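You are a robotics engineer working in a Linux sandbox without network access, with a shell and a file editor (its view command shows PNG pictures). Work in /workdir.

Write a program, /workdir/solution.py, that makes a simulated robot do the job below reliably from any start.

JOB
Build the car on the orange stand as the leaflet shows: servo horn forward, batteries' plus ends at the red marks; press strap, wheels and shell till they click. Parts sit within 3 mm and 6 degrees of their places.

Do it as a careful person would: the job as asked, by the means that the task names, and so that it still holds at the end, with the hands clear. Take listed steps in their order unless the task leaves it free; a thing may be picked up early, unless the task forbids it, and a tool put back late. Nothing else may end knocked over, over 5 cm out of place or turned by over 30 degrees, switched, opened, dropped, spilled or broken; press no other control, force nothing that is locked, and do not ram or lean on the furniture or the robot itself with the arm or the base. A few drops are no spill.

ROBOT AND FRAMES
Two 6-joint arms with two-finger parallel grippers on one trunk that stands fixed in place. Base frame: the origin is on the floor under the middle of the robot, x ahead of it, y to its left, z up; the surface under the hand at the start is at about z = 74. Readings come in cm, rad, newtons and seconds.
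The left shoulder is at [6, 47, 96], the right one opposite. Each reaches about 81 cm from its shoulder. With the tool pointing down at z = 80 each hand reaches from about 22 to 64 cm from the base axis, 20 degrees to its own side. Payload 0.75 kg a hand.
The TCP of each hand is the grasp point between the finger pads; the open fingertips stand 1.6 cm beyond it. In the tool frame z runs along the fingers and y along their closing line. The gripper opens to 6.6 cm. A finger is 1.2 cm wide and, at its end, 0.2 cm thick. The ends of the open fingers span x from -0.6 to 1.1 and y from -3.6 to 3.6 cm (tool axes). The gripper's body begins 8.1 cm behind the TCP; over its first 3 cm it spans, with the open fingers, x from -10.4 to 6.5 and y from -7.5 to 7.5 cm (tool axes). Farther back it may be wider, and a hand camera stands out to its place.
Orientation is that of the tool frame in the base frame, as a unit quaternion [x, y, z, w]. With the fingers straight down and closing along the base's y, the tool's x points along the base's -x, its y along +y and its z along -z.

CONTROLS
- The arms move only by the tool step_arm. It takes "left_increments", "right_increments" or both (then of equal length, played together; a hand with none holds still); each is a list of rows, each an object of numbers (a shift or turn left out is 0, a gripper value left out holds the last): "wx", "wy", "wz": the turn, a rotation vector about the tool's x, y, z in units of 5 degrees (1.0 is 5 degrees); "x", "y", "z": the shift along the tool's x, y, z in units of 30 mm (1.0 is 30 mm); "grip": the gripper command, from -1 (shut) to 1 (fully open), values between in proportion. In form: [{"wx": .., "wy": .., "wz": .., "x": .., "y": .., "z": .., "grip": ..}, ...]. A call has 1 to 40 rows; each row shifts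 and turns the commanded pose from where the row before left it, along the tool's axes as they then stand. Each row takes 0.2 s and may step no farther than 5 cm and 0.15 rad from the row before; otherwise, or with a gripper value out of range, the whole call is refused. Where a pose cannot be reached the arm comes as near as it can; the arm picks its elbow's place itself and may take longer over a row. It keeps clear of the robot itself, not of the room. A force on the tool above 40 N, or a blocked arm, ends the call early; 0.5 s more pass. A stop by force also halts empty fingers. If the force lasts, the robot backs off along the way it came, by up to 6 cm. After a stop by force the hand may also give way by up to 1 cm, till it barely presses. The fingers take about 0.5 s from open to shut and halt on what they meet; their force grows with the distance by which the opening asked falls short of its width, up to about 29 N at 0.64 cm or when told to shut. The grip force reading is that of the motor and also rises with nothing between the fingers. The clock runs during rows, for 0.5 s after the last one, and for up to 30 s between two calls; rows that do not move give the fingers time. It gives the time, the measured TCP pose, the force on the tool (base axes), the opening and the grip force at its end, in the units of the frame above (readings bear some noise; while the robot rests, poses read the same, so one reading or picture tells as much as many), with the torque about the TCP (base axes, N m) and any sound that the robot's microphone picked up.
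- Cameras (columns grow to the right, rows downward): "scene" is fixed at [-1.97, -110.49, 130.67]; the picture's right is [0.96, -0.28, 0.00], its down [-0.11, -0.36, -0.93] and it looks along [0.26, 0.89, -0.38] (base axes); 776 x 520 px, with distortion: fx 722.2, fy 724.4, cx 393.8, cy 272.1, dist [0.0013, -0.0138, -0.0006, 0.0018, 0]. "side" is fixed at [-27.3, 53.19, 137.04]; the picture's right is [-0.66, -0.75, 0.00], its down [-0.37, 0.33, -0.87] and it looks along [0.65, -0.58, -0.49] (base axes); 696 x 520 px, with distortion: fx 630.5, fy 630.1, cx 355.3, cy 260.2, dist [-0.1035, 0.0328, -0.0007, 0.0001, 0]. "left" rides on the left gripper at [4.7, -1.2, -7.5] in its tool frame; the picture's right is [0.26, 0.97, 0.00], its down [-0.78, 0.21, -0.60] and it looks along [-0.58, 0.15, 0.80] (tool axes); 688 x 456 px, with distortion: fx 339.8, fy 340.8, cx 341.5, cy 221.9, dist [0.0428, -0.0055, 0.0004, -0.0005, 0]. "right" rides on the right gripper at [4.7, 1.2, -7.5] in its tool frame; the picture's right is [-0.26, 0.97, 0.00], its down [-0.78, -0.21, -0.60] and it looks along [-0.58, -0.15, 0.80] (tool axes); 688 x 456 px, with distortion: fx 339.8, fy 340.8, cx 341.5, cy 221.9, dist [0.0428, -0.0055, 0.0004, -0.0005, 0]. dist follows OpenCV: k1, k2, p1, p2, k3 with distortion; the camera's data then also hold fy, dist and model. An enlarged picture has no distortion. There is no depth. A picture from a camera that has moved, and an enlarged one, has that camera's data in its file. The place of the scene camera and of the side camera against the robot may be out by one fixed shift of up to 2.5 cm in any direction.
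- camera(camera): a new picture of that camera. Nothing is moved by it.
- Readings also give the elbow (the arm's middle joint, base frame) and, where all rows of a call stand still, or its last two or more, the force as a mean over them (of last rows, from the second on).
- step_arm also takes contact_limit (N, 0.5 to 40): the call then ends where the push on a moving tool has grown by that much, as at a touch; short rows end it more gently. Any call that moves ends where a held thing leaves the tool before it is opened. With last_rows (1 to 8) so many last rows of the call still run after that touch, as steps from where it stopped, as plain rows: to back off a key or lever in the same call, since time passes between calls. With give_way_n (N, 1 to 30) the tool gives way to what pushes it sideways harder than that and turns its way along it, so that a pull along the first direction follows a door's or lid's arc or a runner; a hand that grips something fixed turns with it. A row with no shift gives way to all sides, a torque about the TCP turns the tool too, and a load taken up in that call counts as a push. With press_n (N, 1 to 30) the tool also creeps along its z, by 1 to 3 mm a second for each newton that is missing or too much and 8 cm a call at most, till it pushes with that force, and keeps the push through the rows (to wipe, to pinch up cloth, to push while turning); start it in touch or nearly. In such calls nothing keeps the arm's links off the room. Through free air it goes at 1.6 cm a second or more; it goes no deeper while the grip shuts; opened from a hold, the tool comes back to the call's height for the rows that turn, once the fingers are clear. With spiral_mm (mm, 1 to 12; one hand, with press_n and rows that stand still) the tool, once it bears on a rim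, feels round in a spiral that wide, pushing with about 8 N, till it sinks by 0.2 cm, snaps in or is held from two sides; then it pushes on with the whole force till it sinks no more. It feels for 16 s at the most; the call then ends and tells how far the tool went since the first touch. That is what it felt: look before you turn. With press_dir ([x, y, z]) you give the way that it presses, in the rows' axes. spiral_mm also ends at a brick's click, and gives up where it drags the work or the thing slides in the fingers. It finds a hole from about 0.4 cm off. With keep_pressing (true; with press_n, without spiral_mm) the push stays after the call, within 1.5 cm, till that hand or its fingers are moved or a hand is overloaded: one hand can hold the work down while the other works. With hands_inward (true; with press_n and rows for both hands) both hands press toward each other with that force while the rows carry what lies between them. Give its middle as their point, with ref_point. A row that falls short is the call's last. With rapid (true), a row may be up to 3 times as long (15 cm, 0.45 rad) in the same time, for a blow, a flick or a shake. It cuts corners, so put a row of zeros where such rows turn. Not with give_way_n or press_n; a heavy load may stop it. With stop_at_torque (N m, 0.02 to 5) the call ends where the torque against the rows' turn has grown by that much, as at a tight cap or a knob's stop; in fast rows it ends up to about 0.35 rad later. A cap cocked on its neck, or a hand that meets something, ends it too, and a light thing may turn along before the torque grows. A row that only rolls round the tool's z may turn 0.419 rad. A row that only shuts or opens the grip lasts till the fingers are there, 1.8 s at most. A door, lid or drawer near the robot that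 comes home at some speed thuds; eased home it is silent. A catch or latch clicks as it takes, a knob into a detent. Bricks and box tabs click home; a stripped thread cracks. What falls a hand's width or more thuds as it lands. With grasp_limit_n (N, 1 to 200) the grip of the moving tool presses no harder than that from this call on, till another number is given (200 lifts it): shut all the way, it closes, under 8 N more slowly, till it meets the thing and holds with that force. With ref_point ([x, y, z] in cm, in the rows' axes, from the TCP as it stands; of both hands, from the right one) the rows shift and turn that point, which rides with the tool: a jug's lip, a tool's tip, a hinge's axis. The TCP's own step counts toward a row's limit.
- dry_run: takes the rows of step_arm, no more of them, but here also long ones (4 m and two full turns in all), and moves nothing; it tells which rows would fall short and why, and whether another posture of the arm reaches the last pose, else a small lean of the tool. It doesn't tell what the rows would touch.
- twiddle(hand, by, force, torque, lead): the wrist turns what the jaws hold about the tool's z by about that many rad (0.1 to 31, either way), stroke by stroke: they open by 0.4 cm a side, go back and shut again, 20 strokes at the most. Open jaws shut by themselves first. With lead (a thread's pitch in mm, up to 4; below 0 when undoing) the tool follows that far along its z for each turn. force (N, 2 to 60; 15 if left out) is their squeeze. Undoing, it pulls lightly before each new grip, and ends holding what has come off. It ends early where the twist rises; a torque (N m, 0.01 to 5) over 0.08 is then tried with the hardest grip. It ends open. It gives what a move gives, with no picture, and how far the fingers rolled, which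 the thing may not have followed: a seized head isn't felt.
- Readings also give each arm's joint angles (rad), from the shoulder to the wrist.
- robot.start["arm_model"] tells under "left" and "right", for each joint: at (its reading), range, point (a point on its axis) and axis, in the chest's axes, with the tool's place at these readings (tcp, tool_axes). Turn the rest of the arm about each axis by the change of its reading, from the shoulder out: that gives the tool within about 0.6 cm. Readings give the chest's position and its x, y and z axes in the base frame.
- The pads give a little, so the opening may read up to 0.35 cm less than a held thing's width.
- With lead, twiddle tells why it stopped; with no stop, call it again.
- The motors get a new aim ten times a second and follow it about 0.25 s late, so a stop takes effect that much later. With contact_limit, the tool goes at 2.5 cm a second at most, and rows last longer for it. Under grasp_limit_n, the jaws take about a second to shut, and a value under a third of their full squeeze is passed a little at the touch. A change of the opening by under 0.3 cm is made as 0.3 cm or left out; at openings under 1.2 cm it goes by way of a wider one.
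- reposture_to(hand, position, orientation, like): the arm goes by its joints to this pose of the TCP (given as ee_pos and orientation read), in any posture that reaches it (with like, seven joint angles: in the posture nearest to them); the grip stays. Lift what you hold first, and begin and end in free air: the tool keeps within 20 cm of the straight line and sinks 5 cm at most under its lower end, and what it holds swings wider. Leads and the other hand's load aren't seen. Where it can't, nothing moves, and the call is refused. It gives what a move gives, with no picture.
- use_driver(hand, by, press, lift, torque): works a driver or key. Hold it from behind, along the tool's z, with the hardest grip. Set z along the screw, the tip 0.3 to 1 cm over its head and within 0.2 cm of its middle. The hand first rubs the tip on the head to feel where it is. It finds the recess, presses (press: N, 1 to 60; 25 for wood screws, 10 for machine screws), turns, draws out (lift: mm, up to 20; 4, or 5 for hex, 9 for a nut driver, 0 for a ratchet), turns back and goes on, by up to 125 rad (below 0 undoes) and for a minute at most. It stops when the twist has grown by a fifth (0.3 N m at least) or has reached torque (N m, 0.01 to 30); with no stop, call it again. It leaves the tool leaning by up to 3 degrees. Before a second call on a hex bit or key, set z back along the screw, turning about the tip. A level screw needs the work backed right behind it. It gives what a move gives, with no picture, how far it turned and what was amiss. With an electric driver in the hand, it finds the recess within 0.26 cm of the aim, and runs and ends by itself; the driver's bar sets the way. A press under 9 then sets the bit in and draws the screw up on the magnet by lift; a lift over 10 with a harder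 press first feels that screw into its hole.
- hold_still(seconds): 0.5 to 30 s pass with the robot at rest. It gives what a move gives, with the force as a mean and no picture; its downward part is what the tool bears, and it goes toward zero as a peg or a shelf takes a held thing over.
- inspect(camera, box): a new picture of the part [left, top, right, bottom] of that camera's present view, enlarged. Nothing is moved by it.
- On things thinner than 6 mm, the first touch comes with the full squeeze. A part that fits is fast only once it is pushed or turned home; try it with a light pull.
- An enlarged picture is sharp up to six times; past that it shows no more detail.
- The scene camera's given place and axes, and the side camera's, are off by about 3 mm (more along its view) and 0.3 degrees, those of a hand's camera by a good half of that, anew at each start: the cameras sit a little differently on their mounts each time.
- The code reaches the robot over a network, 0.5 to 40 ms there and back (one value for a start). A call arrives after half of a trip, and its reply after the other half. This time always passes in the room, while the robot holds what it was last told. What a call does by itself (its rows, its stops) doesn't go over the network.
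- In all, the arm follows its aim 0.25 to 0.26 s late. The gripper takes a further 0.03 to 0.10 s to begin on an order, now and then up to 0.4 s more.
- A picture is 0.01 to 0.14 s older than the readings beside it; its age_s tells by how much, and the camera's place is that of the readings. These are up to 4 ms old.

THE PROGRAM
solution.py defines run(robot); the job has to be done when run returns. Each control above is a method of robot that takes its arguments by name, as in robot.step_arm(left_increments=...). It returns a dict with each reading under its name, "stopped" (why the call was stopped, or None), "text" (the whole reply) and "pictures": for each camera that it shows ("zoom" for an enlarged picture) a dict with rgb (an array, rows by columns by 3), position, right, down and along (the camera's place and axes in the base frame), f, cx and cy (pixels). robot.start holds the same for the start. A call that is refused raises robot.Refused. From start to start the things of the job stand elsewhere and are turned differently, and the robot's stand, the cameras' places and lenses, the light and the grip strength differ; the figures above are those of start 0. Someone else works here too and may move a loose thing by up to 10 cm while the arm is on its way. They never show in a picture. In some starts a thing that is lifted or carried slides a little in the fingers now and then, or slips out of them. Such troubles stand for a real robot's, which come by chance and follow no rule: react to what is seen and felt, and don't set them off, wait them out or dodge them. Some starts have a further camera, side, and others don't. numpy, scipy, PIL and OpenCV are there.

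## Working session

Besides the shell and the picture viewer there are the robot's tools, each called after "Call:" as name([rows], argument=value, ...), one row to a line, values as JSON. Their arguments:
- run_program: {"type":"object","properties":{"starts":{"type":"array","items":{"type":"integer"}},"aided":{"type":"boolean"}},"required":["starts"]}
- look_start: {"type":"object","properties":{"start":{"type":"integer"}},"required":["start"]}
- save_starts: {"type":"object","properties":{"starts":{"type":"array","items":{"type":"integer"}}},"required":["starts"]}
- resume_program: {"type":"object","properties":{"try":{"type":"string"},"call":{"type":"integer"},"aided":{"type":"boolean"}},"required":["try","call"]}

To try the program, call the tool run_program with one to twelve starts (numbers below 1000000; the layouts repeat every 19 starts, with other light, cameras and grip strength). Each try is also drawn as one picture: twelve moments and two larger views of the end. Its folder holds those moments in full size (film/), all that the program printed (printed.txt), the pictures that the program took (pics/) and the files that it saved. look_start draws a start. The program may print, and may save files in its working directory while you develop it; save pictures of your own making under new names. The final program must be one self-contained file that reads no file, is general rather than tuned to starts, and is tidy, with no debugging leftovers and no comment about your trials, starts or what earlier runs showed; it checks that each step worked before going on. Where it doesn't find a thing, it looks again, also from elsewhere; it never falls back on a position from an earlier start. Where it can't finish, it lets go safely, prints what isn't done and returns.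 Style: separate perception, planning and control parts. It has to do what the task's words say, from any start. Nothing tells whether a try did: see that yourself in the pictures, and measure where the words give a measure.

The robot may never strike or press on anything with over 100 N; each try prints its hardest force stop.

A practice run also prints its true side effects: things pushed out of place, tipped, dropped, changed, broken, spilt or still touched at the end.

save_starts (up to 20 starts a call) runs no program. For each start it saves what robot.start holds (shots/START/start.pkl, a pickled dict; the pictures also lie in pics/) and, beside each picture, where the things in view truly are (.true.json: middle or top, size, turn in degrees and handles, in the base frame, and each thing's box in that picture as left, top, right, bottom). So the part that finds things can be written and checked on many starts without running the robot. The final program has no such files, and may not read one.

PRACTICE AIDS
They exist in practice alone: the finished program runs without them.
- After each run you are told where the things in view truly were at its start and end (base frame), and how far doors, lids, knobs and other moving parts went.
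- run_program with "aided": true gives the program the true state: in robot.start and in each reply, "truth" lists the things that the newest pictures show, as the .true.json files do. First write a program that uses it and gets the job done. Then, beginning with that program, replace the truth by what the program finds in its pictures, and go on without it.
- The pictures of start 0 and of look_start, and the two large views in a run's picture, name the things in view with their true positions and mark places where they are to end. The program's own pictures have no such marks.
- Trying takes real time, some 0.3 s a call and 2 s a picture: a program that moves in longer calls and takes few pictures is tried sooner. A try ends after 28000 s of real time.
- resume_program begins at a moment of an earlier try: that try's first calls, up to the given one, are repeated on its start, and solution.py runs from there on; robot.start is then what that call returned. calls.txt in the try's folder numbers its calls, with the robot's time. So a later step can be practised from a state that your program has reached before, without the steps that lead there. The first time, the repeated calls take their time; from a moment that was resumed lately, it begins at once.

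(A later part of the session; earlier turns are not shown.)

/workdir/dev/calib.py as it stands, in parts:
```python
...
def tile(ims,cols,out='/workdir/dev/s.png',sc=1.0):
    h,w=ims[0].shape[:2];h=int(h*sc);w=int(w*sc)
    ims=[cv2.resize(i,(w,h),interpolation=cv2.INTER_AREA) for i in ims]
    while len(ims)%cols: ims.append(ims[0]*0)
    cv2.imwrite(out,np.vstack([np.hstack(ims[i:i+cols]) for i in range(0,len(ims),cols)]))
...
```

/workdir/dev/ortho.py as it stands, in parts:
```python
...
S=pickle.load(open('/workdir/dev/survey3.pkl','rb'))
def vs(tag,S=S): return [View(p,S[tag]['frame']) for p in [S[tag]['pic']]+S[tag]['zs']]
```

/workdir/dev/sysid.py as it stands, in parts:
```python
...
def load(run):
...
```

```bash
cd /workdir; cat src/00_head.py src/10_const.py src/15_shapes.py src/20_camera.py
```

```text
"""Builds the model car on its stand with two soft-jointed arms.

Lengths are in cm and angles in rad. A pose is a 4 x 4 matrix. The world frame is that of the
cutting mat's grid, which lies close to the robot's base frame.
"""
import itertools
import math

import cv2
import numpy as np
from scipy.spatial import ConvexHull
from scipy.spatial.transform import Rotation

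# ======================================================================================
# Geometry
# ======================================================================================

X, Y, Z = np.eye(3)
DEG = math.pi / 180


def turn(vector):
    """Rotation matrix of a rotation vector."""
    return cv2.Rodrigues(np.asarray(vector, float))[0]


def turn_vector(matrix):
    return Rotation.from_matrix(matrix).as_rotvec()


def pose(position=(0, 0, 0), rotation=None):
    result = np.eye(4)
    result[:3, 3] = position
    if rotation is not None:
        result[:3, :3] = rotation
    return result


def flat_pose(x, y, z, yaw=0.0):
    return pose((x, y, z), turn(yaw * Z))


def inverse(frame):
    return pose(-frame[:3, :3].T @ frame[:3, 3], frame[:3, :3].T)


def carry(frame, points):
    return np.asarray(points, float) @ frame[:3, :3].T + frame[:3, 3]


def shifted(frame, shift):
    return pose(shift) @ frame


def nudged(frame, step):
    """The frame after a shift (step[:3]) and a turn about its own origin (step[3:])."""
    return pose(frame[:3, 3] + step[:3], turn(step[3:]) @ frame[:3, :3])


def difference(frame, origin):
    """The step that nudges `origin` into `frame`."""
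    return np.r_[frame[:3, 3] - origin[:3, 3], turn_vector(frame[:3, :3] @ origin[:3, :3].T)]


def yaw_of(frame):
    return math.atan2(frame[1, 0], frame[0, 0])


def wrap(value, period=2 * math.pi):
    return (value + period / 2) % period - period / 2


def unit(vectors):
    vectors = np.asarray(vectors, float)
    return vectors / np.maximum(np.linalg.norm(vectors, axis=-1, keepdims=True), 1e-12)


def tukey(residuals, reach):
    return np.clip(1 - (residuals / reach) ** 2, 0, 1) ** 2


TABLE_Z = 74.0
GRID = 2.0
# ======================================================================================
# Shapes: every thing is a set of painted convex solids
# ======================================================================================

class Solid:
    def __init__(self, corners, paint="grey"):
        corners = np.asarray(corners, float)
        hull = ConvexHull(corners)
        self.paint = paint
        self.corners = corners[hull.vertices]
        self.planes = np.unique(np.round(hull.equations, 6) + 0.0, axis=0)
        self.edges = []
        for face, neighbours in enumerate(hull.neighbors):
            for skipped, other in enumerate(neighbours):
                first, second = hull.equations[face, :3], hull.equations[other, :3]
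                if face < other and first @ second < 0.99999:
                    self.edges.append([*corners[np.delete(hull.simplices[face], skipped)], first, second])

    def depth(self, points):
        """Negative inside, and outside no more than the distance to the solid."""
        return (points @ self.planes[:, :3].T + self.planes[:, 3]).max(-1)


def box(xs, ys, zs, paint="grey"):
    return Solid(list(itertools.product(xs, ys, zs)), paint)


def rod(axis, centre, radii, stations, paint="grey", flats=np.inf, sides=32):
    """A body of revolution along axis 0, 1 or 2, optionally flattened above and below."""
    angles = (np.arange(sides) + 0.5) * 2 * np.pi / sides
    rings = []
    for radius, station in zip(np.broadcast_to(radii, len(stations)), stations):
        ring = radius * np.c_[np.cos(angles), np.sin(angles)]
        ring[:, 1] = np.clip(ring[:, 1], -flats, flats)
        rings.append(np.insert(ring + centre, axis, station, axis=1))
    return Solid(np.vstack(rings), paint)


class Shape:
    def __init__(self, solids, slack=0.004):
        self.solids = solids
        self.slack = slack
        self.corners = np.vstack([s.corners for s in solids])
        self.low, self.high = self.corners.min(0), self.corners.max(0)
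        self.radius = np.linalg.norm(self.corners, axis=1).max()
        self.edges = np.array([edge for s in solids for edge in s.edges])
        self.edge_paints = np.array([s.paint for s in solids for _ in s.edges])
        self.planes = np.vstack([s.planes for s in solids]).astype(np.float32)
        self.first_plane = np.cumsum([0] + [len(s.planes) for s in solids[:-1]])

    def depth(self, points):
        heights = np.asarray(points, np.float32) @ self.planes[:, :3].T + self.planes[:, 3]
        return np.maximum.reduceat(heights, self.first_plane, axis=-1).min(-1)

    def entries(self, eye, targets, shrink=0.0):
        """For each ray from the eye and each solid, where it enters (1 is at the target; inf for a miss)."""
        rates = (targets - eye).astype(np.float32) @ self.planes[:, :3].T
        heights = (self.planes[:, :3] @ eye + self.planes[:, 3] + shrink).astype(np.float32)
        rates[np.abs(rates) < 1e-9] = 1e-9
        crossings = -heights / rates
        enter = np.maximum.reduceat(np.where(rates < 0, crossings, 0), self.first_plane, axis=1)
        leave = np.minimum.reduceat(np.where(rates > 0, crossings, np.inf), self.first_plane, axis=1)
        return np.where(enter < leave, enter, np.inf)

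    def hides(self, eye, targets, shrink=0.004):
        return (self.entries(eye, targets, shrink) < 1).any(1)


# ======================================================================================
# Perception: pictures and the mat's grid
# ======================================================================================

class View:
    """A picture with its lens; `frame` is the camera's pose (x right, y down, z ahead)."""

    def __init__(self, picture, frame=None):
        self.rgb = picture["rgb"]
        self.height, self.width = self.rgb.shape[:2]
        self.f = picture["f"]
        self.lens = np.array([[self.f, 0, picture["cx"]],
                              [0, picture.get("fy", self.f), picture["cy"]], [0, 0, 1]])
        self.distortion = np.array(picture.get("dist", np.zeros(5)), float)
        axes = np.array([picture["right"], picture["down"], picture["along"]]).T
        self.stated = pose(picture["position"], Rotation.from_matrix(axes).as_matrix())
        self.frame = self.stated if frame is None else frame
        self.maps = {}

    def rays(self, pixels):
        """Directions in the camera's frame, with z = 1."""
        pixels = np.asarray(pixels, float).reshape(-1, 1, 2)
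        flat = cv2.undistortPoints(pixels, self.lens, self.distortion).reshape(-1, 2)
        return np.c_[flat, np.ones(len(flat))]

    def pixels(self, local):
        """Where points of the camera's frame show in the picture."""
        depth = np.maximum(local[..., 2], 0.05)
        x, y = np.clip(local[..., 0] / depth, -4, 4), np.clip(local[..., 1] / depth, -4, 4)
        k1, k2, p1, p2, _ = self.distortion
        r2 = np.minimum(x * x + y * y, 2.0)
        radial = 1 + k1 * r2 + k2 * r2 * r2
        u = x * radial + 2 * p1 * x * y + p2 * (r2 + 2 * x * x)
        v = y * radial + p1 * (r2 + 2 * y * y) + 2 * p2 * x * y
        return np.stack([u * self.lens[0, 0] + self.lens[0, 2], v * self.lens[1, 1] + self.lens[1, 2]], -1)

    def project(self, points):
        return self.pixels(carry(inverse(self.frame), points))

    def on_plane(self, pixels, height):
        """World points at the given height that show at these pixels."""
        directions = self.rays(pixels) @ self.frame[:3, :3].T
        origin = self.frame[:3, 3]
        return origin + directions * ((height - origin[2]) / np.minimum(directions[:, 2:], -1e-3))

    def inside(self, pixels, border=0):
        u, v = pixels[..., 0], pixels[..., 1]
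        return (u >= border) & (v >= border) & (u <= self.width - 1 - border) & (v <= self.height - 1 - border)


def line_points(view):
    """Sub-pixel points on the mat's pale lines, and the lines' directions there."""
    image = view.rgb.astype(np.float32)
    red, green, blue = cv2.split(cv2.GaussianBlur(image, (0, 0), 2.0))
    on_mat = (blue > 1.04 * red) & (green > 1.03 * red) & (blue < 2.2 * red) & (green > 45)
    on_mat = cv2.erode(on_mat.astype(np.uint8), np.ones((3, 3), np.uint8)) > 0
    grey = cv2.GaussianBlur(0.6 * image[..., 0] + 0.4 * image[..., 1], (0, 0), 1.3)
    gy, gx = np.gradient(grey)
    gxy, gxx = np.gradient(gx)
    gyy = np.gradient(gy, axis=0)
    mean, spread = (gxx + gyy) / 2, np.hypot((gxx - gyy) / 2, gxy)
    across, along = mean - spread, mean + spread
    ridge = on_mat & (-across > 0.004 * grey) & (np.abs(along) < -0.4 * across)
    ridge[:4] = ridge[-4:] = ridge[:, :4] = ridge[:, -4:] = False
    rows, columns = np.nonzero(ridge)
    angle = 0.5 * np.arctan2(-2 * gxy[ridge], gyy[ridge] - gxx[ridge])
    normal = np.c_[np.cos(angle), np.sin(angle)]
    offset = normal * (-(gx[ridge] * normal[:, 0] + gy[ridge] * normal[:, 1]) / across[ridge])[:, None]
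    centred = (np.abs(offset) <= 0.55).all(1)
    points, normal = (np.c_[columns, rows] + offset)[centred], normal[centred]
    flanks = [sample(grey, points + side * 5 * normal) for side in (-1, 1)]
    even = np.abs(flanks[0] - flanks[1]) < 0.1 * flanks[0]
    return points[even], np.c_[-normal[:, 1], normal[:, 0]][even]


def sample(image, pixels):
    """Bilinear values of an image at an array of pixels of any shape."""
    flat = np.asarray(pixels, np.float32).reshape(-1, 2)
    if not len(flat):
        return np.zeros(np.shape(pixels)[:-1] + image.shape[2:], np.float32)
    padded = np.resize(flat, (-(-len(flat) // 256), 256, 2))
    values = cv2.remap(image, padded, None, cv2.INTER_LINEAR, borderMode=cv2.BORDER_REPLICATE)
    return values.reshape(-1, *image.shape[2:])[:len(flat)].reshape(np.shape(pixels)[:-1] + image.shape[2:])


def line_pieces(view, points, rays):
    """Straight runs of line points: the normal of each one's plane through the camera, and its size."""
    marks = np.zeros((view.height, view.width), np.uint8)
    cells = np.round(points).astype(int)
    marks[cells[:, 1], cells[:, 0]] = 1
    labels = cv2.connectedComponents(marks)[1][cells[:, 1], cells[:, 0]]
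    normals, sizes = [], []
    for label in np.nonzero(np.bincount(labels) >= 8)[0]:
        members = unit(rays[labels == label])
        values, vectors = np.linalg.eigh(members.T @ members)
        if math.sqrt(max(values[0], 0) / len(members)) * view.f < 0.5:
            normals.append(vectors[:, 0])
            sizes.append(len(members))
    return np.reshape(normals, (-1, 3)), np.array(sizes, float)


def square_to_grid(normals, sizes, rotation):
    """Turns the camera until the straight runs lie along the world's x and y."""
    for reach in (0.16, 0.12, 0.08, 0.05, 0.03, 0.02, 0.02):
        world = normals @ rotation.T
        axes = np.eye(3)[(np.abs(world[:, 1]) < np.abs(world[:, 0])).astype(int)]
        residuals, jacobian = (world * axes).sum(1), np.cross(world, axes)
        weights = tukey(residuals, reach) * np.minimum(sizes, 40) ** 2
        step = np.linalg.solve(jacobian.T @ (jacobian * weights[:, None]) + 5 * np.eye(3),
                               jacobian.T @ (weights * residuals))
        rotation = turn(-step) @ rotation
    return rotation


def snap_to_grid(view, rays, planes, frame):
    """The camera pose nearest to `frame` that puts the line points on the grid, with its quality."""
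    rotation, position = frame[:3, :3], frame[:3, 3].copy()
    world = planes @ rotation.T
    axis = (np.abs(world[:, 0]) < np.abs(world[:, 1])).astype(int)
    directions = unit(rays) @ rotation.T
    usable = (np.abs(world[:, :2]).min(1) < 0.1) & (directions[:, 2] < -0.25)
    if min(np.count_nonzero(usable & (axis == a)) for a in (0, 1)) < 25:
        return frame, 0, np.inf
    rays, axis, directions = rays[usable], axis[usable], directions[usable]
    index = np.arange(len(rays))
    heights = (position[2] - TABLE_Z) + np.arange(-1.5, 1.5, 0.03)
    slopes = directions[index, axis] / -directions[:, 2]
    phases = np.exp(2j * np.pi * heights[:, None] * slopes / GRID) * directions[:, 2] ** 2
    sums = np.array([phases[:, axis == a].sum(1) for a in (0, 1)])
    best = np.abs(sums).sum(0).argmax()
    position[2] = TABLE_Z + heights[best]
    position[:2] += wrap(-np.angle(sums[:, best]) * GRID / (2 * np.pi) - position[:2], GRID)
    frame = pose(position, rotation)
    for reach in (9, 6, 4, 2.5, 1.5, 1, 1):
        directions = rays @ frame[:3, :3].T
        depth = (frame[2, 3] - TABLE_Z) / np.maximum(-directions[:, 2], 1e-3)
        spans = directions * depth[:, None]
        gradient = np.eye(3)[axis]
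        gradient[:, 2] = directions[index, axis] / np.maximum(-directions[:, 2], 1e-3)
        scale = view.f / depth / np.linalg.norm((gradient @ frame[:3, :3])[:, :2], axis=1)
        residuals = wrap((frame[:3, 3] + spans)[index, axis], GRID) * scale
        jacobian = np.c_[gradient, np.cross(spans, gradient)] * scale[:, None]
        weights = tukey(residuals, np.minimum(reach, 0.3 * GRID * scale)) * (GRID * scale > 6)
        information = jacobian.T @ (jacobian * weights[:, None]) + 1e-3 * np.eye(6)
        frame = nudged(frame, -np.linalg.solve(information, jacobian.T @ (weights * residuals)))
    doubt = 1.5 * math.sqrt(np.trace(np.linalg.inv(information)[:3, :3]))
    return frame, int(np.count_nonzero(weights > 0.4)), doubt


def camera_from_grid(view, guess):
    """The camera's true pose as the grid shows it, or None where too little of it is seen."""
    points, tangents = line_points(view)
    if len(points) < 120:
        return None
    rays = view.rays(points)
    planes = unit(np.cross(rays, view.rays(points + tangents)))
    normals, sizes = line_pieces(view, points, rays)
    starts = [guess]
    if len(sizes) > 5:
        starts.append(pose(guess[:3, 3], square_to_grid(normals, sizes, guess[:3, :3])))
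    frame, count, doubt = max((snap_to_grid(view, rays, planes, start) for start in starts), key=lambda r: r[1])
    view.grid_quality = count, len(points), doubt
    if count < max(150, 0.3 * len(points)) or doubt > 0.06:
        return None
    frame[:2, 3] = guess[:2, 3] + wrap(frame[:2, 3] - guess[:2, 3], GRID)
    return frame
```

```bash
cd /workdir; cat src/25_fit.py dev/ld.py dev/base.py dev/calib.py dev/c_chassis.py dev/ortho.py
```

```text
# ======================================================================================
# Perception: fitting a shape's edges to pictures
# ======================================================================================

def paint_map(view, paint):
    """A picture that is high where the given paint is; for plain paints, the log brightness."""
    if paint not in view.maps:
        red, green, blue = cv2.split(cv2.GaussianBlur(view.rgb.astype(np.float32), (0, 0), 0.8))
        if paint == "red":
            result = 2.5 * (red - green) / (red + green + 30)
        elif paint == "orange":
            result = 2.0 * (red - blue) / (red + blue + 30)
        elif paint == "yellow":
            result = 2.0 * (0.5 * (red + green) - blue) / (0.5 * (red + green) + blue + 30)
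        elif paint == "blue":
            result = 2.5 * (blue - 0.5 * (red + green)) / (blue + 0.5 * (red + green) + 30)
        elif paint == "white":
            result = np.log(np.minimum(red, blue) + 12)
        elif paint == "black":
            result = -np.log(np.maximum(red, blue) + 12)
        else:
            result = np.log(0.4 * red + 0.4 * green + 0.2 * blue + 12)
        view.maps[paint] = result
    return view.maps[paint]


class Outline:
    """Points on the edges that a shape shows to a view, each with the picture's edges near it."""

    def __init__(self, view, shape, frame, obstacles, reach, spacing):
        eye = carry(inverse(frame), view.frame[:3, 3])
        starts, ends, first, second = shape.edges.transpose(1, 0, 2)
        sight = unit(eye - (starts + ends) / 2)
        facing = np.array([(first * sight).sum(1), (second * sight).sum(1)])
        rim = (facing.max(0) > 0) & (facing.min(0) <= 0)
        crease = (facing.min(0) > 0.1) & ((first * second).sum(1) < 0.75)
        lengths = np.linalg.norm(view.project(carry(frame, starts)) - view.project(carry(frame, ends)), axis=1)
        counts = np.diff(np.floor(np.r_[0, np.cumsum(np.minimum(lengths, 1500) * (rim | crease))] / spacing)).astype(int)
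        edge = np.repeat(np.arange(len(counts)), counts)
        share = (np.arange(len(edge)) - np.repeat(np.cumsum(counts) - counts, counts) + 0.5) / counts[edge]
        points = starts[edge] + (ends - starts)[edge] * share[:, None]
        seen = view.inside(view.project(carry(frame, points)), reach + 2)
        seen[seen] = ~shape.hides(eye, points[seen])
        for other, other_frame in obstacles:
            local = inverse(other_frame)
            seen[seen] = ~other.hides(carry(local, view.frame[:3, 3]), carry(local @ frame, points[seen]), other.slack)
        edge, self.points, self.view = edge[seen], points[seen], view
        self.pixels = view.project(carry(frame, self.points))
        tangents = unit(view.project(carry(frame, self.points + 0.01 * unit(ends - starts)[edge])) - self.pixels)
        self.normals = np.c_[-tangents[:, 1], tangents[:, 0]]
        outward = view.project(carry(frame, self.points + 0.01 * (first + second)[edge])) - self.pixels
        self.normals *= np.where((self.normals * outward).sum(1) < 0, -1, 1)[:, None]
        self.paints = np.where(rim[edge], shape.edge_paints[edge], "grey")
        self.search(tangents, reach)

    def search(self, tangents, reach):
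        """Finds the steps in each point's profile; a painted rim has to step down outwards."""
        steps = np.arange(-reach - 2, reach + 3)
        spots = (self.pixels[:, None, None] + steps[:, None, None] * self.normals[:, None, None]
                 + np.array([-2, 0, 2])[:, None] * tangents[:, None, None])
        slopes = np.zeros((len(spots), len(steps) - 2))
        for paint in set(self.paints):
            chosen = self.paints == paint
            profiles = sample(paint_map(self.view, paint), spots[chosen]).mean(2)
            drop = profiles[:, :-2] - profiles[:, 2:]
            slopes[chosen] = np.abs(drop) if paint == "grey" else np.maximum(drop, 0)
        before, here, after = slopes[:, :-2], slopes[:, 1:-1], slopes[:, 2:]
        peak = (here > before) & (here >= after) & (here > 0.035)
        self.offsets = steps[2:-2] + np.where(peak, (before - after) / np.minimum(2 * (before + after - 2 * here), -1e-9), 0)
        self.strengths = np.where(peak, here / (here + 0.15), 0) * np.where(self.paints == "grey", 0.6, 1)[:, None]

    def match(self, frame, width):
        """For each point the miss to its best edge in pixels, and the weight of that match."""
        moved = ((self.view.project(carry(frame, self.points)) - self.pixels) * self.normals).sum(1)
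        misses = moved[:, None] - self.offsets
        weights = self.strengths * np.exp(-0.5 * (misses / width) ** 2)
        best = np.arange(len(misses)), weights.argmax(1)
        return misses[best], weights[best]

    def jacobian(self, frame):
        camera = self.view.frame
        world = carry(frame, self.points)
        local = carry(inverse(camera), world)
        gradient = np.c_[self.normals, -(self.normals * local[:, :2]).sum(1) / local[:, 2]]
        gradient = (gradient * (self.view.f / local[:, 2:])) @ camera[:3, :3].T
        return np.c_[gradient, np.cross(world - frame[:3, 3], gradient)]


def stiffness(shifts, turns, axes=None):
    """Information matrix of a pose that is known within these spreads along and about the axes."""
    basis = np.kron(np.eye(2), np.eye(3) if axes is None else axes)
    return basis @ np.diag(1 / np.r_[np.broadcast_to(shifts, 3), np.broadcast_to(turns, 3)] ** 2) @ basis.T


def fit_shape(views, shape, start, prior, obstacles=(), reach=0.25, anchor=None, spacing=6):
    """Refines a shape's pose. Returns it with the share of its outline that lies on edges."""
    frame, anchor = start, start if anchor is None else anchor
    while True:
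        scales = [v.f / np.linalg.norm(v.frame[:3, 3] - frame[:3, 3]) for v in views]
        reaches = [int(np.clip(reach * scale, 3, 40)) for scale in scales]
        outlines = [Outline(v, shape, frame, obstacles, r, spacing) for v, r in zip(views, reaches)]
        if sum(len(o.points) for o in outlines) < 12:
            return frame, 0.0
        for share in (0.6, 0.45, 0.35, 0.28):
            information, pull = prior.copy(), prior @ difference(frame, anchor)
            for outline, pixels in zip(outlines, reaches):
                misses, weights = outline.match(frame, pixels * share)
                jacobian = outline.jacobian(frame)
                weights = weights / (2 * pixels * share) ** 2
                information += jacobian.T @ (jacobian * weights[:, None])
                pull += jacobian.T @ (weights * misses)
            frame = nudged(frame, -np.linalg.solve(information, pull))
        if max(reaches) <= 5:
            break
        reach *= 0.55
    weights = np.concatenate([o.match(frame, 1.2 + 0.008 * scale)[1] for o, scale in zip(outlines, scales)])
    return frame, float(np.minimum(weights / 0.25, 1).mean())


import glob,pickle,sys
_src=''.join(open(f).read() for f in sorted(glob.glob('/workdir/src/*.py')))
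open('/tmp/sol_cur.py','w').write(_src)
exec(compile(_src,'/tmp/sol_cur.py','exec'))
np.set_printoptions(suppress=True,linewidth=220,precision=2)
import numpy as np, time, pickle
from scipy.spatial.transform import Rotation as Rot
def rv(v): return Rot.from_rotvec(v).as_matrix()
def lg(R): return Rot.from_matrix(R).as_rotvec()
DOWN=np.diag([-1.,1,-1])
def ori(yaw=0,lean=0,roll=0):
    # yaw about base z; lean: fingers toward the tool's -x side
    return rv([0,0,np.radians(yaw)])@rv([np.radians(roll),0,0])@rv([0,-np.radians(lean),0])@DOWN
class Arm:
    def __init__(s,robot,side):
        s.r=robot;s.side=side;s.read(robot.start);s.cp=s.p.copy();s.cR=s.R.copy();s.grip=1
    def read(s,r):
        s.last=r
        s.p=np.array(r[s.side+'_ee_pos']);s.R=Rot.from_quat(r[s.side+'_orientation']).as_matrix()
        s.f=np.array(r[s.side+'_force']);s.w=r[s.side+'_grip_width'];s.q=np.array(r[s.side+'_joint angles'])
    def rows(s,p,R,step=2.0,ang=0.12):
        d=np.array(p)-s.cp;w=lg(s.cR.T@R)
        n=max(1,int(np.ceil(max(np.linalg.norm(d)/step,np.linalg.norm(w)/ang))))
        out=[];Rc=s.cR
        for i in range(n):
            t=Rc.T@d/n/3;ww=np.degrees(w/n)/5
            out.append(dict(x=t[0],y=t[1],z=t[2],wx=ww[0],wy=ww[1],wz=ww[2]))
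            Rc=Rc@rv(w/n)
        return [{k:float(v) for k,v in o.items()} for o in out]
    def go(s,p,R=None,step=2.0,ang=0.12,rest=2,**kw):
        if R is None:R=s.cR
        rows=s.rows(p,R,step,ang)+[{'x':0.0}]*rest
        while rows:
            t=time.time()
            r=s.r.step_arm(**{s.side+'_increments':rows[:40]},**kw);rows=rows[40:]
            s.dt=time.time()-t
            s.read(r)
            if r['stopped']: print('STOP',r['stopped']);break
        s.cp=np.array(p,float);s.cR=R
        return r
    def setgrip(s,g,**kw):
        r=s.r.step_arm(**{s.side+'_increments':[{'grip':g}]},**kw);s.read(r);return r
    def show(s,tag=''):
        print(tag,'t',s.last['t'],'cmd',np.round(s.cp,2),'err',np.round(s.p-s.cp,2),'rot',np.round(np.degrees(lg(s.R@s.cR.T)),2),'f',s.f,'w',s.w,'q',s.q,'dt %.1f'%s.dt)
def camofs(side):
    sg=1 if side=='right' else -1
    return np.array([4.7,1.2*sg,-7.5])
def proj(pic,P):
    d=np.atleast_2d(P)-pic['position'];x=d@pic['right']/(d@pic['along']);y=d@pic['down']/(d@pic['along'])
    return np.c_[x*pic['f']+pic['cx'],y*pic.get('fy',pic['f'])+pic['cy']]
def zoom(robot,cam,pic,P,k):
    h,w=pic['rgb'].shape[:2];u=proj(pic,P)[0]
    a,b=w/k/2,h/k/2
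    u[0]=np.clip(u[0],a,w-a);u[1]=np.clip(u[1],b,h-b)
    return robot.inspect(camera=cam,box=[int(u[0]-a),int(u[1]-b),int(u[0]+a),int(u[1]+b)])['pictures']['zoom']
J6=[0,1,3,4,5,6]
class Kin:
    def __init__(s,m,chest=(0,0,96)):
        s.at=np.array(m['at'])[J6];s.pt=np.array(m['point'])[J6]+chest;s.ax=np.array(m['axis'])[J6]
        s.ax/=np.linalg.norm(s.ax,axis=1)[:,None]
        s.tcp=np.array(m['tcp'])+chest;s.R0=Rot.from_matrix(np.array(m['tool_axes']).T).as_matrix()
        s.rng=np.array(m['range'])[J6]
    def fk(s,q,jac=False):
        R=np.eye(3);t=np.zeros(3);A=[];P=[]
        for i in range(6):
            A.append(R@s.ax[i]);P.append(R@s.pt[i]+t)
            Ri=rv(s.ax[i]*(q[i]-s.at[i]))
            t=R@(s.pt[i]-Ri@s.pt[i])+t;R=R@Ri
        p=R@s.tcp+t
        if jac:
            A=np.array(A);P=np.array(P)
            return p,R@s.R0,np.vstack([np.cross(A,p-P).T,A.T])
        return p,R@s.R0
    def ik(s,p,R,q):
        q=np.array(q,float)
        for i in range(60):
            pp,RR,J=s.fk(q,True)
            e=np.r_[p-pp,lg(R@RR.T)*20];J=J*np.array([1,1,1,20,20,20])[:,None]
            if np.abs(e).max()<1e-4:break
            d=np.linalg.solve(J.T@J+0.01*np.eye(6),J.T@e)
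            q+=d*min(1,0.3/np.abs(d).max())
        return q
def camaxes(side):
    sg=1 if side=='right' else -1
    al=np.array([-0.58,-0.15*sg,0.80]);al/=np.linalg.norm(al)
    ri=np.array([-0.26*sg,0.97,0]);ri-=al*(ri@al);ri/=np.linalg.norm(ri)
    return np.array([ri,np.cross(al,ri),al]).T
def viewpose(side,target,O,dist,v=150,u=344):
    d=camaxes(side)@np.array([(u-341.5)/340,(v-222)/340,1]);d/=np.linalg.norm(d)
    return np.array(target)-O@(camofs(side)+d*dist)
def repost(A,p,O):
    try:
        r=A.r.reposture_to(hand=A.side,position=list(map(float,p)),orientation=Rot.from_matrix(O).as_quat().tolist())
    except A.r.Refused as e:
        print('refused',p,e);return False
    A.read(r);A.cp=np.array(p,float);A.cR=O;A.dt=0
    A.go(A.cp,rest=2)
    return True
from ortho import *
def draw(view,items,obst=(),sc=1,gain=1.0):
    im=(255*(view.rgb/255.)**(1/gain)).astype(np.uint8)[:,:,::-1].copy()
    im=cv2.resize(im,None,fx=sc,fy=sc,interpolation=cv2.INTER_CUBIC)
    for shape,frame in items:
        o=Outline(view,shape,frame,obst,3,4)
        m,w=o.match(frame,1.8)
        for p,ww in zip(o.pixels,w):
            cv2.circle(im,tuple(np.round(((p+0.5)*sc-0.5)*16).astype(int)),14,(0,255,0) if ww>0.12 else (255,0,255),-1,cv2.LINE_AA,4)
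    return im
def tile(ims,cols,out='/workdir/dev/s.png',sc=1.0):
    h,w=ims[0].shape[:2];h=int(h*sc);w=int(w*sc)
    ims=[cv2.resize(i,(w,h),interpolation=cv2.INTER_AREA) for i in ims]
    while len(ims)%cols: ims.append(ims[0]*0)
    cv2.imwrite(out,np.vstack([np.hstack(ims[i:i+cols]) for i in range(0,len(ims),cols)]))
def refine(build,P,views,frame,free_pose=(0,1),reaches=(10,7,5,4,3,3),sig=0.15,obst=lambda v:(),fixed=()):
    """fit the dims P (dict) of build(P) -> Shape, using plane displacement at the outline points"""
    keys=[k for k in P if k not in fixed];P=dict(P);P0=dict(P)
    for reach in reaches:
        sh=build(P);outs=[Outline(v,sh,frame,obst(v),reach,6) for v in views]
        outs=[o for o in outs if len(o.points)>5]
        E=sh.edges
        # edge id and share for every point
        ids=[]
        for o in outs:
            d=E[:,1]-E[:,0];L2=(d*d).sum(1)
            t=np.clip(((o.points[:,None]-E[:,0])*d).sum(2)/L2,0,1)
            dist=np.linalg.norm(E[:,0]+t[...,None]*d-o.points[:,None],axis=2)
            e=dist.argmin(1);ids.append((e,t[np.arange(len(e)),e]))
        sol=np.concatenate([[i]*len(s.edges) for i,s in enumerate(sh.solids)])
        D=[]
        for k in keys:
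            Q=dict(P);Q[k]+=1e-3;s2=build(Q);dE=np.zeros((len(E),2,3))
            for i,(a,b) in enumerate(zip(sh.solids,s2.solids)):
                m=sol==i;pts=E[m][:,:2].reshape(-1,3)
                nn=np.linalg.norm(pts[:,None]-b.corners,axis=2).argmin(1)
                dE[m]=((b.corners[nn]-pts)/1e-3).reshape(-1,2,3)
            D.append(dE)
        D=np.array(D);H=0;g=0;tot=0;n=0
        for o,(e,t) in zip(outs,ids):
            m,w=o.match(frame,reach*0.45);J6=o.jacobian(frame)
            dp=D[:,e,0]*(1-t)[:,None]+D[:,e,1]*t[:,None]
            J=np.c_[((dp@frame[:3,:3].T)*J6[:,:3]).sum(2).T,J6[:,list(free_pose)]]
            H=H+J.T@(J*w[:,None]);g=g+J.T@(w*m);tot+=w.sum();n+=len(w)
        H=H/4;g=g/4
        pr=np.r_[np.ones(len(keys))/sig**2,np.ones(len(free_pose))]
        dx=-np.linalg.solve(H+np.diag(pr),g+pr*np.r_[[P[k]-P0[k] for k in keys],np.zeros(len(free_pose))])
        for k,d in zip(keys,dx):P[k]+=d
        st=np.zeros(6);st[list(free_pose)]=dx[len(keys):];frame=nudged(frame,st)
    print('score %.3f'%(tot/n),frame[:3,3],'yaw %.2f'%(yaw_of(frame)/DEG),{k:round(float(v),3) for k,v in P.items()})
    return P,frame
from calib import *
def build(P):
    g=type('G',(),P);S=[]
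    S.append(box((-g.px,g.px),(-g.py,g.py),(-g.pt,0)))
    S.append(box((g.d0,g.b3),(-g.wy,g.wy),(-g.pt,0)))
    for k in range(-2,3): S.append(box((g.d0,g.d1),(k*g.pitch-g.dt,k*g.pitch+g.dt),(0,g.dh)))
    S.append(box((g.b0,g.b1),(-g.by,g.by),(0,g.bh)));S.append(box((g.b2,g.b3),(-g.by2,g.by2),(0,g.bh)))
    for k,(a,b) in zip((-1.5,-0.5,0.5,1.5),[(g.b0,g.b1),(g.b2,g.b3)]*2):
        S.append(box((a-0.01,b+0.01),(k*g.pitch-g.rw,k*g.pitch+g.rw),(g.bh-0.01,g.rh),'red'))
    S.append(box((g.s0,g.s1),(-g.sy1,g.sy1),(0,g.sh)));S.append(box((g.s2,g.b0),(-g.sy1,g.sy1),(0,g.sh)))
    S.append(box((g.b3,g.m0),(-g.my0,g.my0),(0,g.mh2)));S.append(box((g.m1,g.m2),(-g.my0,g.my0),(0,g.mh2)))
    for s in (-1,1):
        S.append(box((g.s1,g.s2),(s*g.sy0,s*g.sy1),(0,g.sh)))
        S.append(box((g.m0,g.m1),(s*g.my0,s*g.my1),(0,g.mh)))
        for x in (g.g0,g.g1): S.append(box((x-g.gw,x+g.gw),(s*g.gy0,s*g.gy1),(g.mh,g.gh),'red'))
        for x in (g.a0,g.a1):
            S.append(box((x-g.uw,x+g.uw),(s*g.uy0,s*g.uy1),(0,g.uh)))
            S.append(rod(1,(x,g.az),g.ar,(s*g.uy1,s*g.ay),sides=16))
        S.append(box((g.c0,g.c1),(s*g.wy,s*g.cy),(-g.pt,g.ch)))
        S.append(box((g.c0+0.1,g.c1-0.1),(s*g.ty0,s*g.ty1),(g.ch,g.th)))
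    S.append(box((g.w0,g.w1),(-g.wyy,g.wyy),(g.wz0,g.wz1)))
    S.append(box((g.k0,g.k1),(-g.ky,g.ky),(-g.kz,-g.pt),'orange'))
    S.append(box((g.e0,g.e1),(-g.ey,g.ey),(-5.25,-g.kz),'orange'))
    return Shape(S)
P=dict(px=6,py=2.4,pt=.25,wy=2.82,pitch=1.36,dt=.1,dh=.6,d0=-3.14,d1=1.31,b0=-3.47,b1=-3.24,b2=1.31,b3=1.53,by=2.4,by2=2.85,bh=.75,rw=.38,rh=.77,
 s0=-5.95,s1=-5.72,s2=-3.63,sy0=.86,sy1=1.08,sh=.5,m0=1.76,m1=4.29,m2=4.53,my0=1.0,my1=1.26,mh=.4,mh2=.35,g0=2.35,g1=3.89,gw=.1,gy0=1.06,gy1=1.28,gh=.52,
 a0=-4.64,a1=4.81,uw=.4,uy0=1.95,uy1=2.45,uh=1.25,az=.78,ar=.15,ay=3.2,c0=-.5,c1=.7,cy=3.5,ch=.2,ty0=3.0,ty1=3.2,th=.55,w0=6.4,w1=6.8,wyy=1.2,wz0=2.0,wz1=2.2,
 k0=-6.2,k1=5.7,ky=1.3,kz=4.8,e0=-7.6,e1=7.3,ey=3.6)
tags=['top','front','front2','rside','rside2','back','lside','lside2']
V=[v for t in tags for v in vs(t)[1:]]
F=pose((39.17,-9.03,79.25))
P,F=refine(build,P,V,F,free_pose=(0,1,2,5),reaches=(14,10,8,6,5,4,3,3))
pickle.dump((P,F),open('chassis.pkl','wb'))
sh=build(P)
tile([draw(v,[(sh,F)]) for v in [vs('top')[1],vs('rside')[1],vs('rside2')[2],vs('lside2')[4],vs('front')[2],vs('lside')[4]]],3,sc=0.95)
from ld import *
def ortho(views,o,ex,ey,r0,r1,ppc=100,step=0.5,lab=1.0,gain=1.0):
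    """image: columns along ex over r0, rows along ey (upwards) over r1"""
    a=np.arange(r0[0],r0[1],1/ppc);b=np.arange(r1[1],r1[0],-1/ppc)
    P=np.array(o)+a[None,:,None]*np.array(ex)+b[:,None,None]*np.array(ey)
    im=np.zeros(P.shape,np.uint8)
    for v in views:
        uv=v.project(P).astype(np.float32);m=v.inside(uv)
        im[m]=cv2.remap(v.rgb,uv,None,cv2.INTER_CUBIC)[m]
    im=(255*(im/255.)**(1/gain)).astype(np.uint8)[:,:,::-1].copy()
    ov=im.copy()
    for x in np.arange(np.ceil(r0[0]/step)*step,r0[1],step):
        u=int(round((x-r0[0])*ppc));cv2.line(ov,(u,0),(u,im.shape[0]),(0,255,0) if abs(x-round(x))<1e-6 else (0,160,160),1)
    for y in np.arange(np.ceil(r1[0]/step)*step,r1[1],step):
        u=int(round((r1[1]-y)*ppc));cv2.line(ov,(0,u),(im.shape[1],u),(0,255,0) if abs(y-round(y))<1e-6 else (0,160,160),1)
    im=cv2.addWeighted(im,0.72,ov,0.28,0)
    for x in np.arange(np.ceil(r0[0]/lab)*lab,r0[1],lab): cv2.putText(im,'%g'%x,(int((x-r0[0])*ppc)+2,12),0,0.45,(0,255,255),1)
    for y in np.arange(np.ceil(r1[0]/lab)*lab,r1[1],lab): cv2.putText(im,'%g'%y,(2,int((r1[1]-y)*ppc)-2),0,0.45,(0,255,255),1)
    return im
S=pickle.load(open('/workdir/dev/survey3.pkl','rb'))
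def vs(tag,S=S): return [View(p,S[tag]['frame']) for p in [S[tag]['pic']]+S[tag]['zs']]
```

```bash
cd /workdir/dev; cat > t2.py <<'E'
from calib import *
import sys
print({k:len(v['zs']) for k,v in S.items()})
for n in ['motor','servo','strap','shell']:
    ims=[]
    for t in S:
        if t.startswith(n):
            ims+= [v.rgb[:,:,::-1] for v in vs(t)[1:]]
    tile(ims,2,out='/workdir/dev/p_%s.png'%n,sc=1.0)
E
python t2.py; cat ../shots/3/pics/*scene*.true.json | python -c "
import json,sys
d=json.load(sys.stdin)
print(type(d))
for t in (d if isinstance(d,list) else d.get('things',d)): print(t)
"
```

```text
{'top': 4, 'front': 4, 'front2': 4, 'rside': 4, 'rside2': 4, 'back': 4, 'bat_top': 2, 'bat_side': 2, 'wh_top': 2, 'wh_side': 2, 'wh_front': 2, 'wh_in': 2, 'lside': 4, 'lside2': 4, 'motor_top': 1, 'motor_a': 1, 'motor_b': 1, 'servo_top': 1, 'servo_a': 1, 'servo_b': 1, 'strap_top': 1, 'strap_a': 1, 'strap_b': 1, 'strap_c': 1, 'shell_top': 1, 'shell_a': 1, 'shell_b': 1, 'shell_c': 1}
<class 'dict'>
{'name': 'club motor', 'centre': [42.9, 0.6, 74.8], 'size': [3.2, 2.0, 1.5], 'yaw': -5.0, 'tilt': 0, 'foot_top_z': [74.0, 75.5]}
{'name': 'steering servo', 'centre': [33.8, 1.3, 74.9], 'size': [1.6, 2.0, 1.9], 'yaw': -98.0, 'tilt': 0, 'foot_top_z': [74.0, 75.9], 'box': [363, 317, 378, 334]}
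{'name': 'race battery', 'centre': [43.5, -24.6, 74.9], 'size': [1.0, 1.0, 4.4], 'yaw': 90.0, 'tilt': 90, 'foot_top_z': [74.3, 75.5], 'box': [490, 400, 527, 415]}
{'name': 'race battery', 'centre': [43.5, -28.8, 74.9], 'size': [1.0, 1.0, 4.4], 'yaw': 90.0, 'tilt': 90, 'foot_top_z': [74.3, 75.5], 'box': [506, 419, 546, 435]}
{'name': 'race battery', 'centre': [43.5, -33.0, 74.9], 'size': [1.0, 1.0, 4.4], 'yaw': 90.0, 'tilt': 90, 'foot_top_z': [74.3, 75.5], 'box': [525, 441, 566, 458]}
{'name': 'race battery', 'centre': [43.5, -37.2, 74.9], 'size': [1.0, 1.0, 4.4], 'yaw': 90.0, 'tilt': 90, 'foot_top_z': [74.3, 75.5], 'box': [545, 465, 588, 484]}
{'name': 'motor strap', 'centre': [28.1, 18.6, 74.6], 'size': [2.5, 1.2, 1.3], 'yaw': 37.0, 'tilt': 0, 'foot_top_z': [74.0, 75.3], 'box': [304, 282, 319, 295]}
{'name': 'race wheel', 'centre': [29.5, -24.7, 75.6], 'size': [2.5, 2.5, 1.0], 'yaw': 0.0, 'tilt': 90, 'foot_top_z': [74.4, 76.9], 'box': [384, 411, 407, 434]}
{'name': 'race wheel', 'centre': [29.5, -29.3, 75.6], 'size': [2.5, 2.5, 1.0], 'yaw': 0.0, 'tilt': 90, 'foot_top_z': [74.4, 76.9], 'box': [396, 435, 421, 459]}
{'name': 'race wheel', 'centre': [29.5, 9.3, 75.6], 'size': [2.5, 2.5, 1.0], 'yaw': 180.0, 'tilt': 90, 'foot_top_z': [74.4, 76.9], 'box': [322, 295, 338, 311]}
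{'name': 'race wheel', 'centre': [29.5, 4.7, 75.6], 'size': [2.5, 2.5, 1.0], 'yaw': 180.0, 'tilt': 90, 'foot_top_z': [74.4, 76.9], 'box': [328, 307, 345, 323]}
{'name': 'blue body shell', 'centre': [47.8, 21.5, 75.9], 'size': [7.5, 15.0, 3.8], 'yaw': -73.0, 'tilt': 0, 'foot_top_z': [74.0, 77.8], 'box': [370, 250, 443, 287]}
{'name': 'model car leaflet', 'centre': [55.8, -8.1, 88.3], 'size': [42.0, 14.5, 28.7], 'yaw': -87.0, 'tilt': 0, 'foot_top_z': [74.0, 102.7], 'box': [431, 117, 692, 427]}
```

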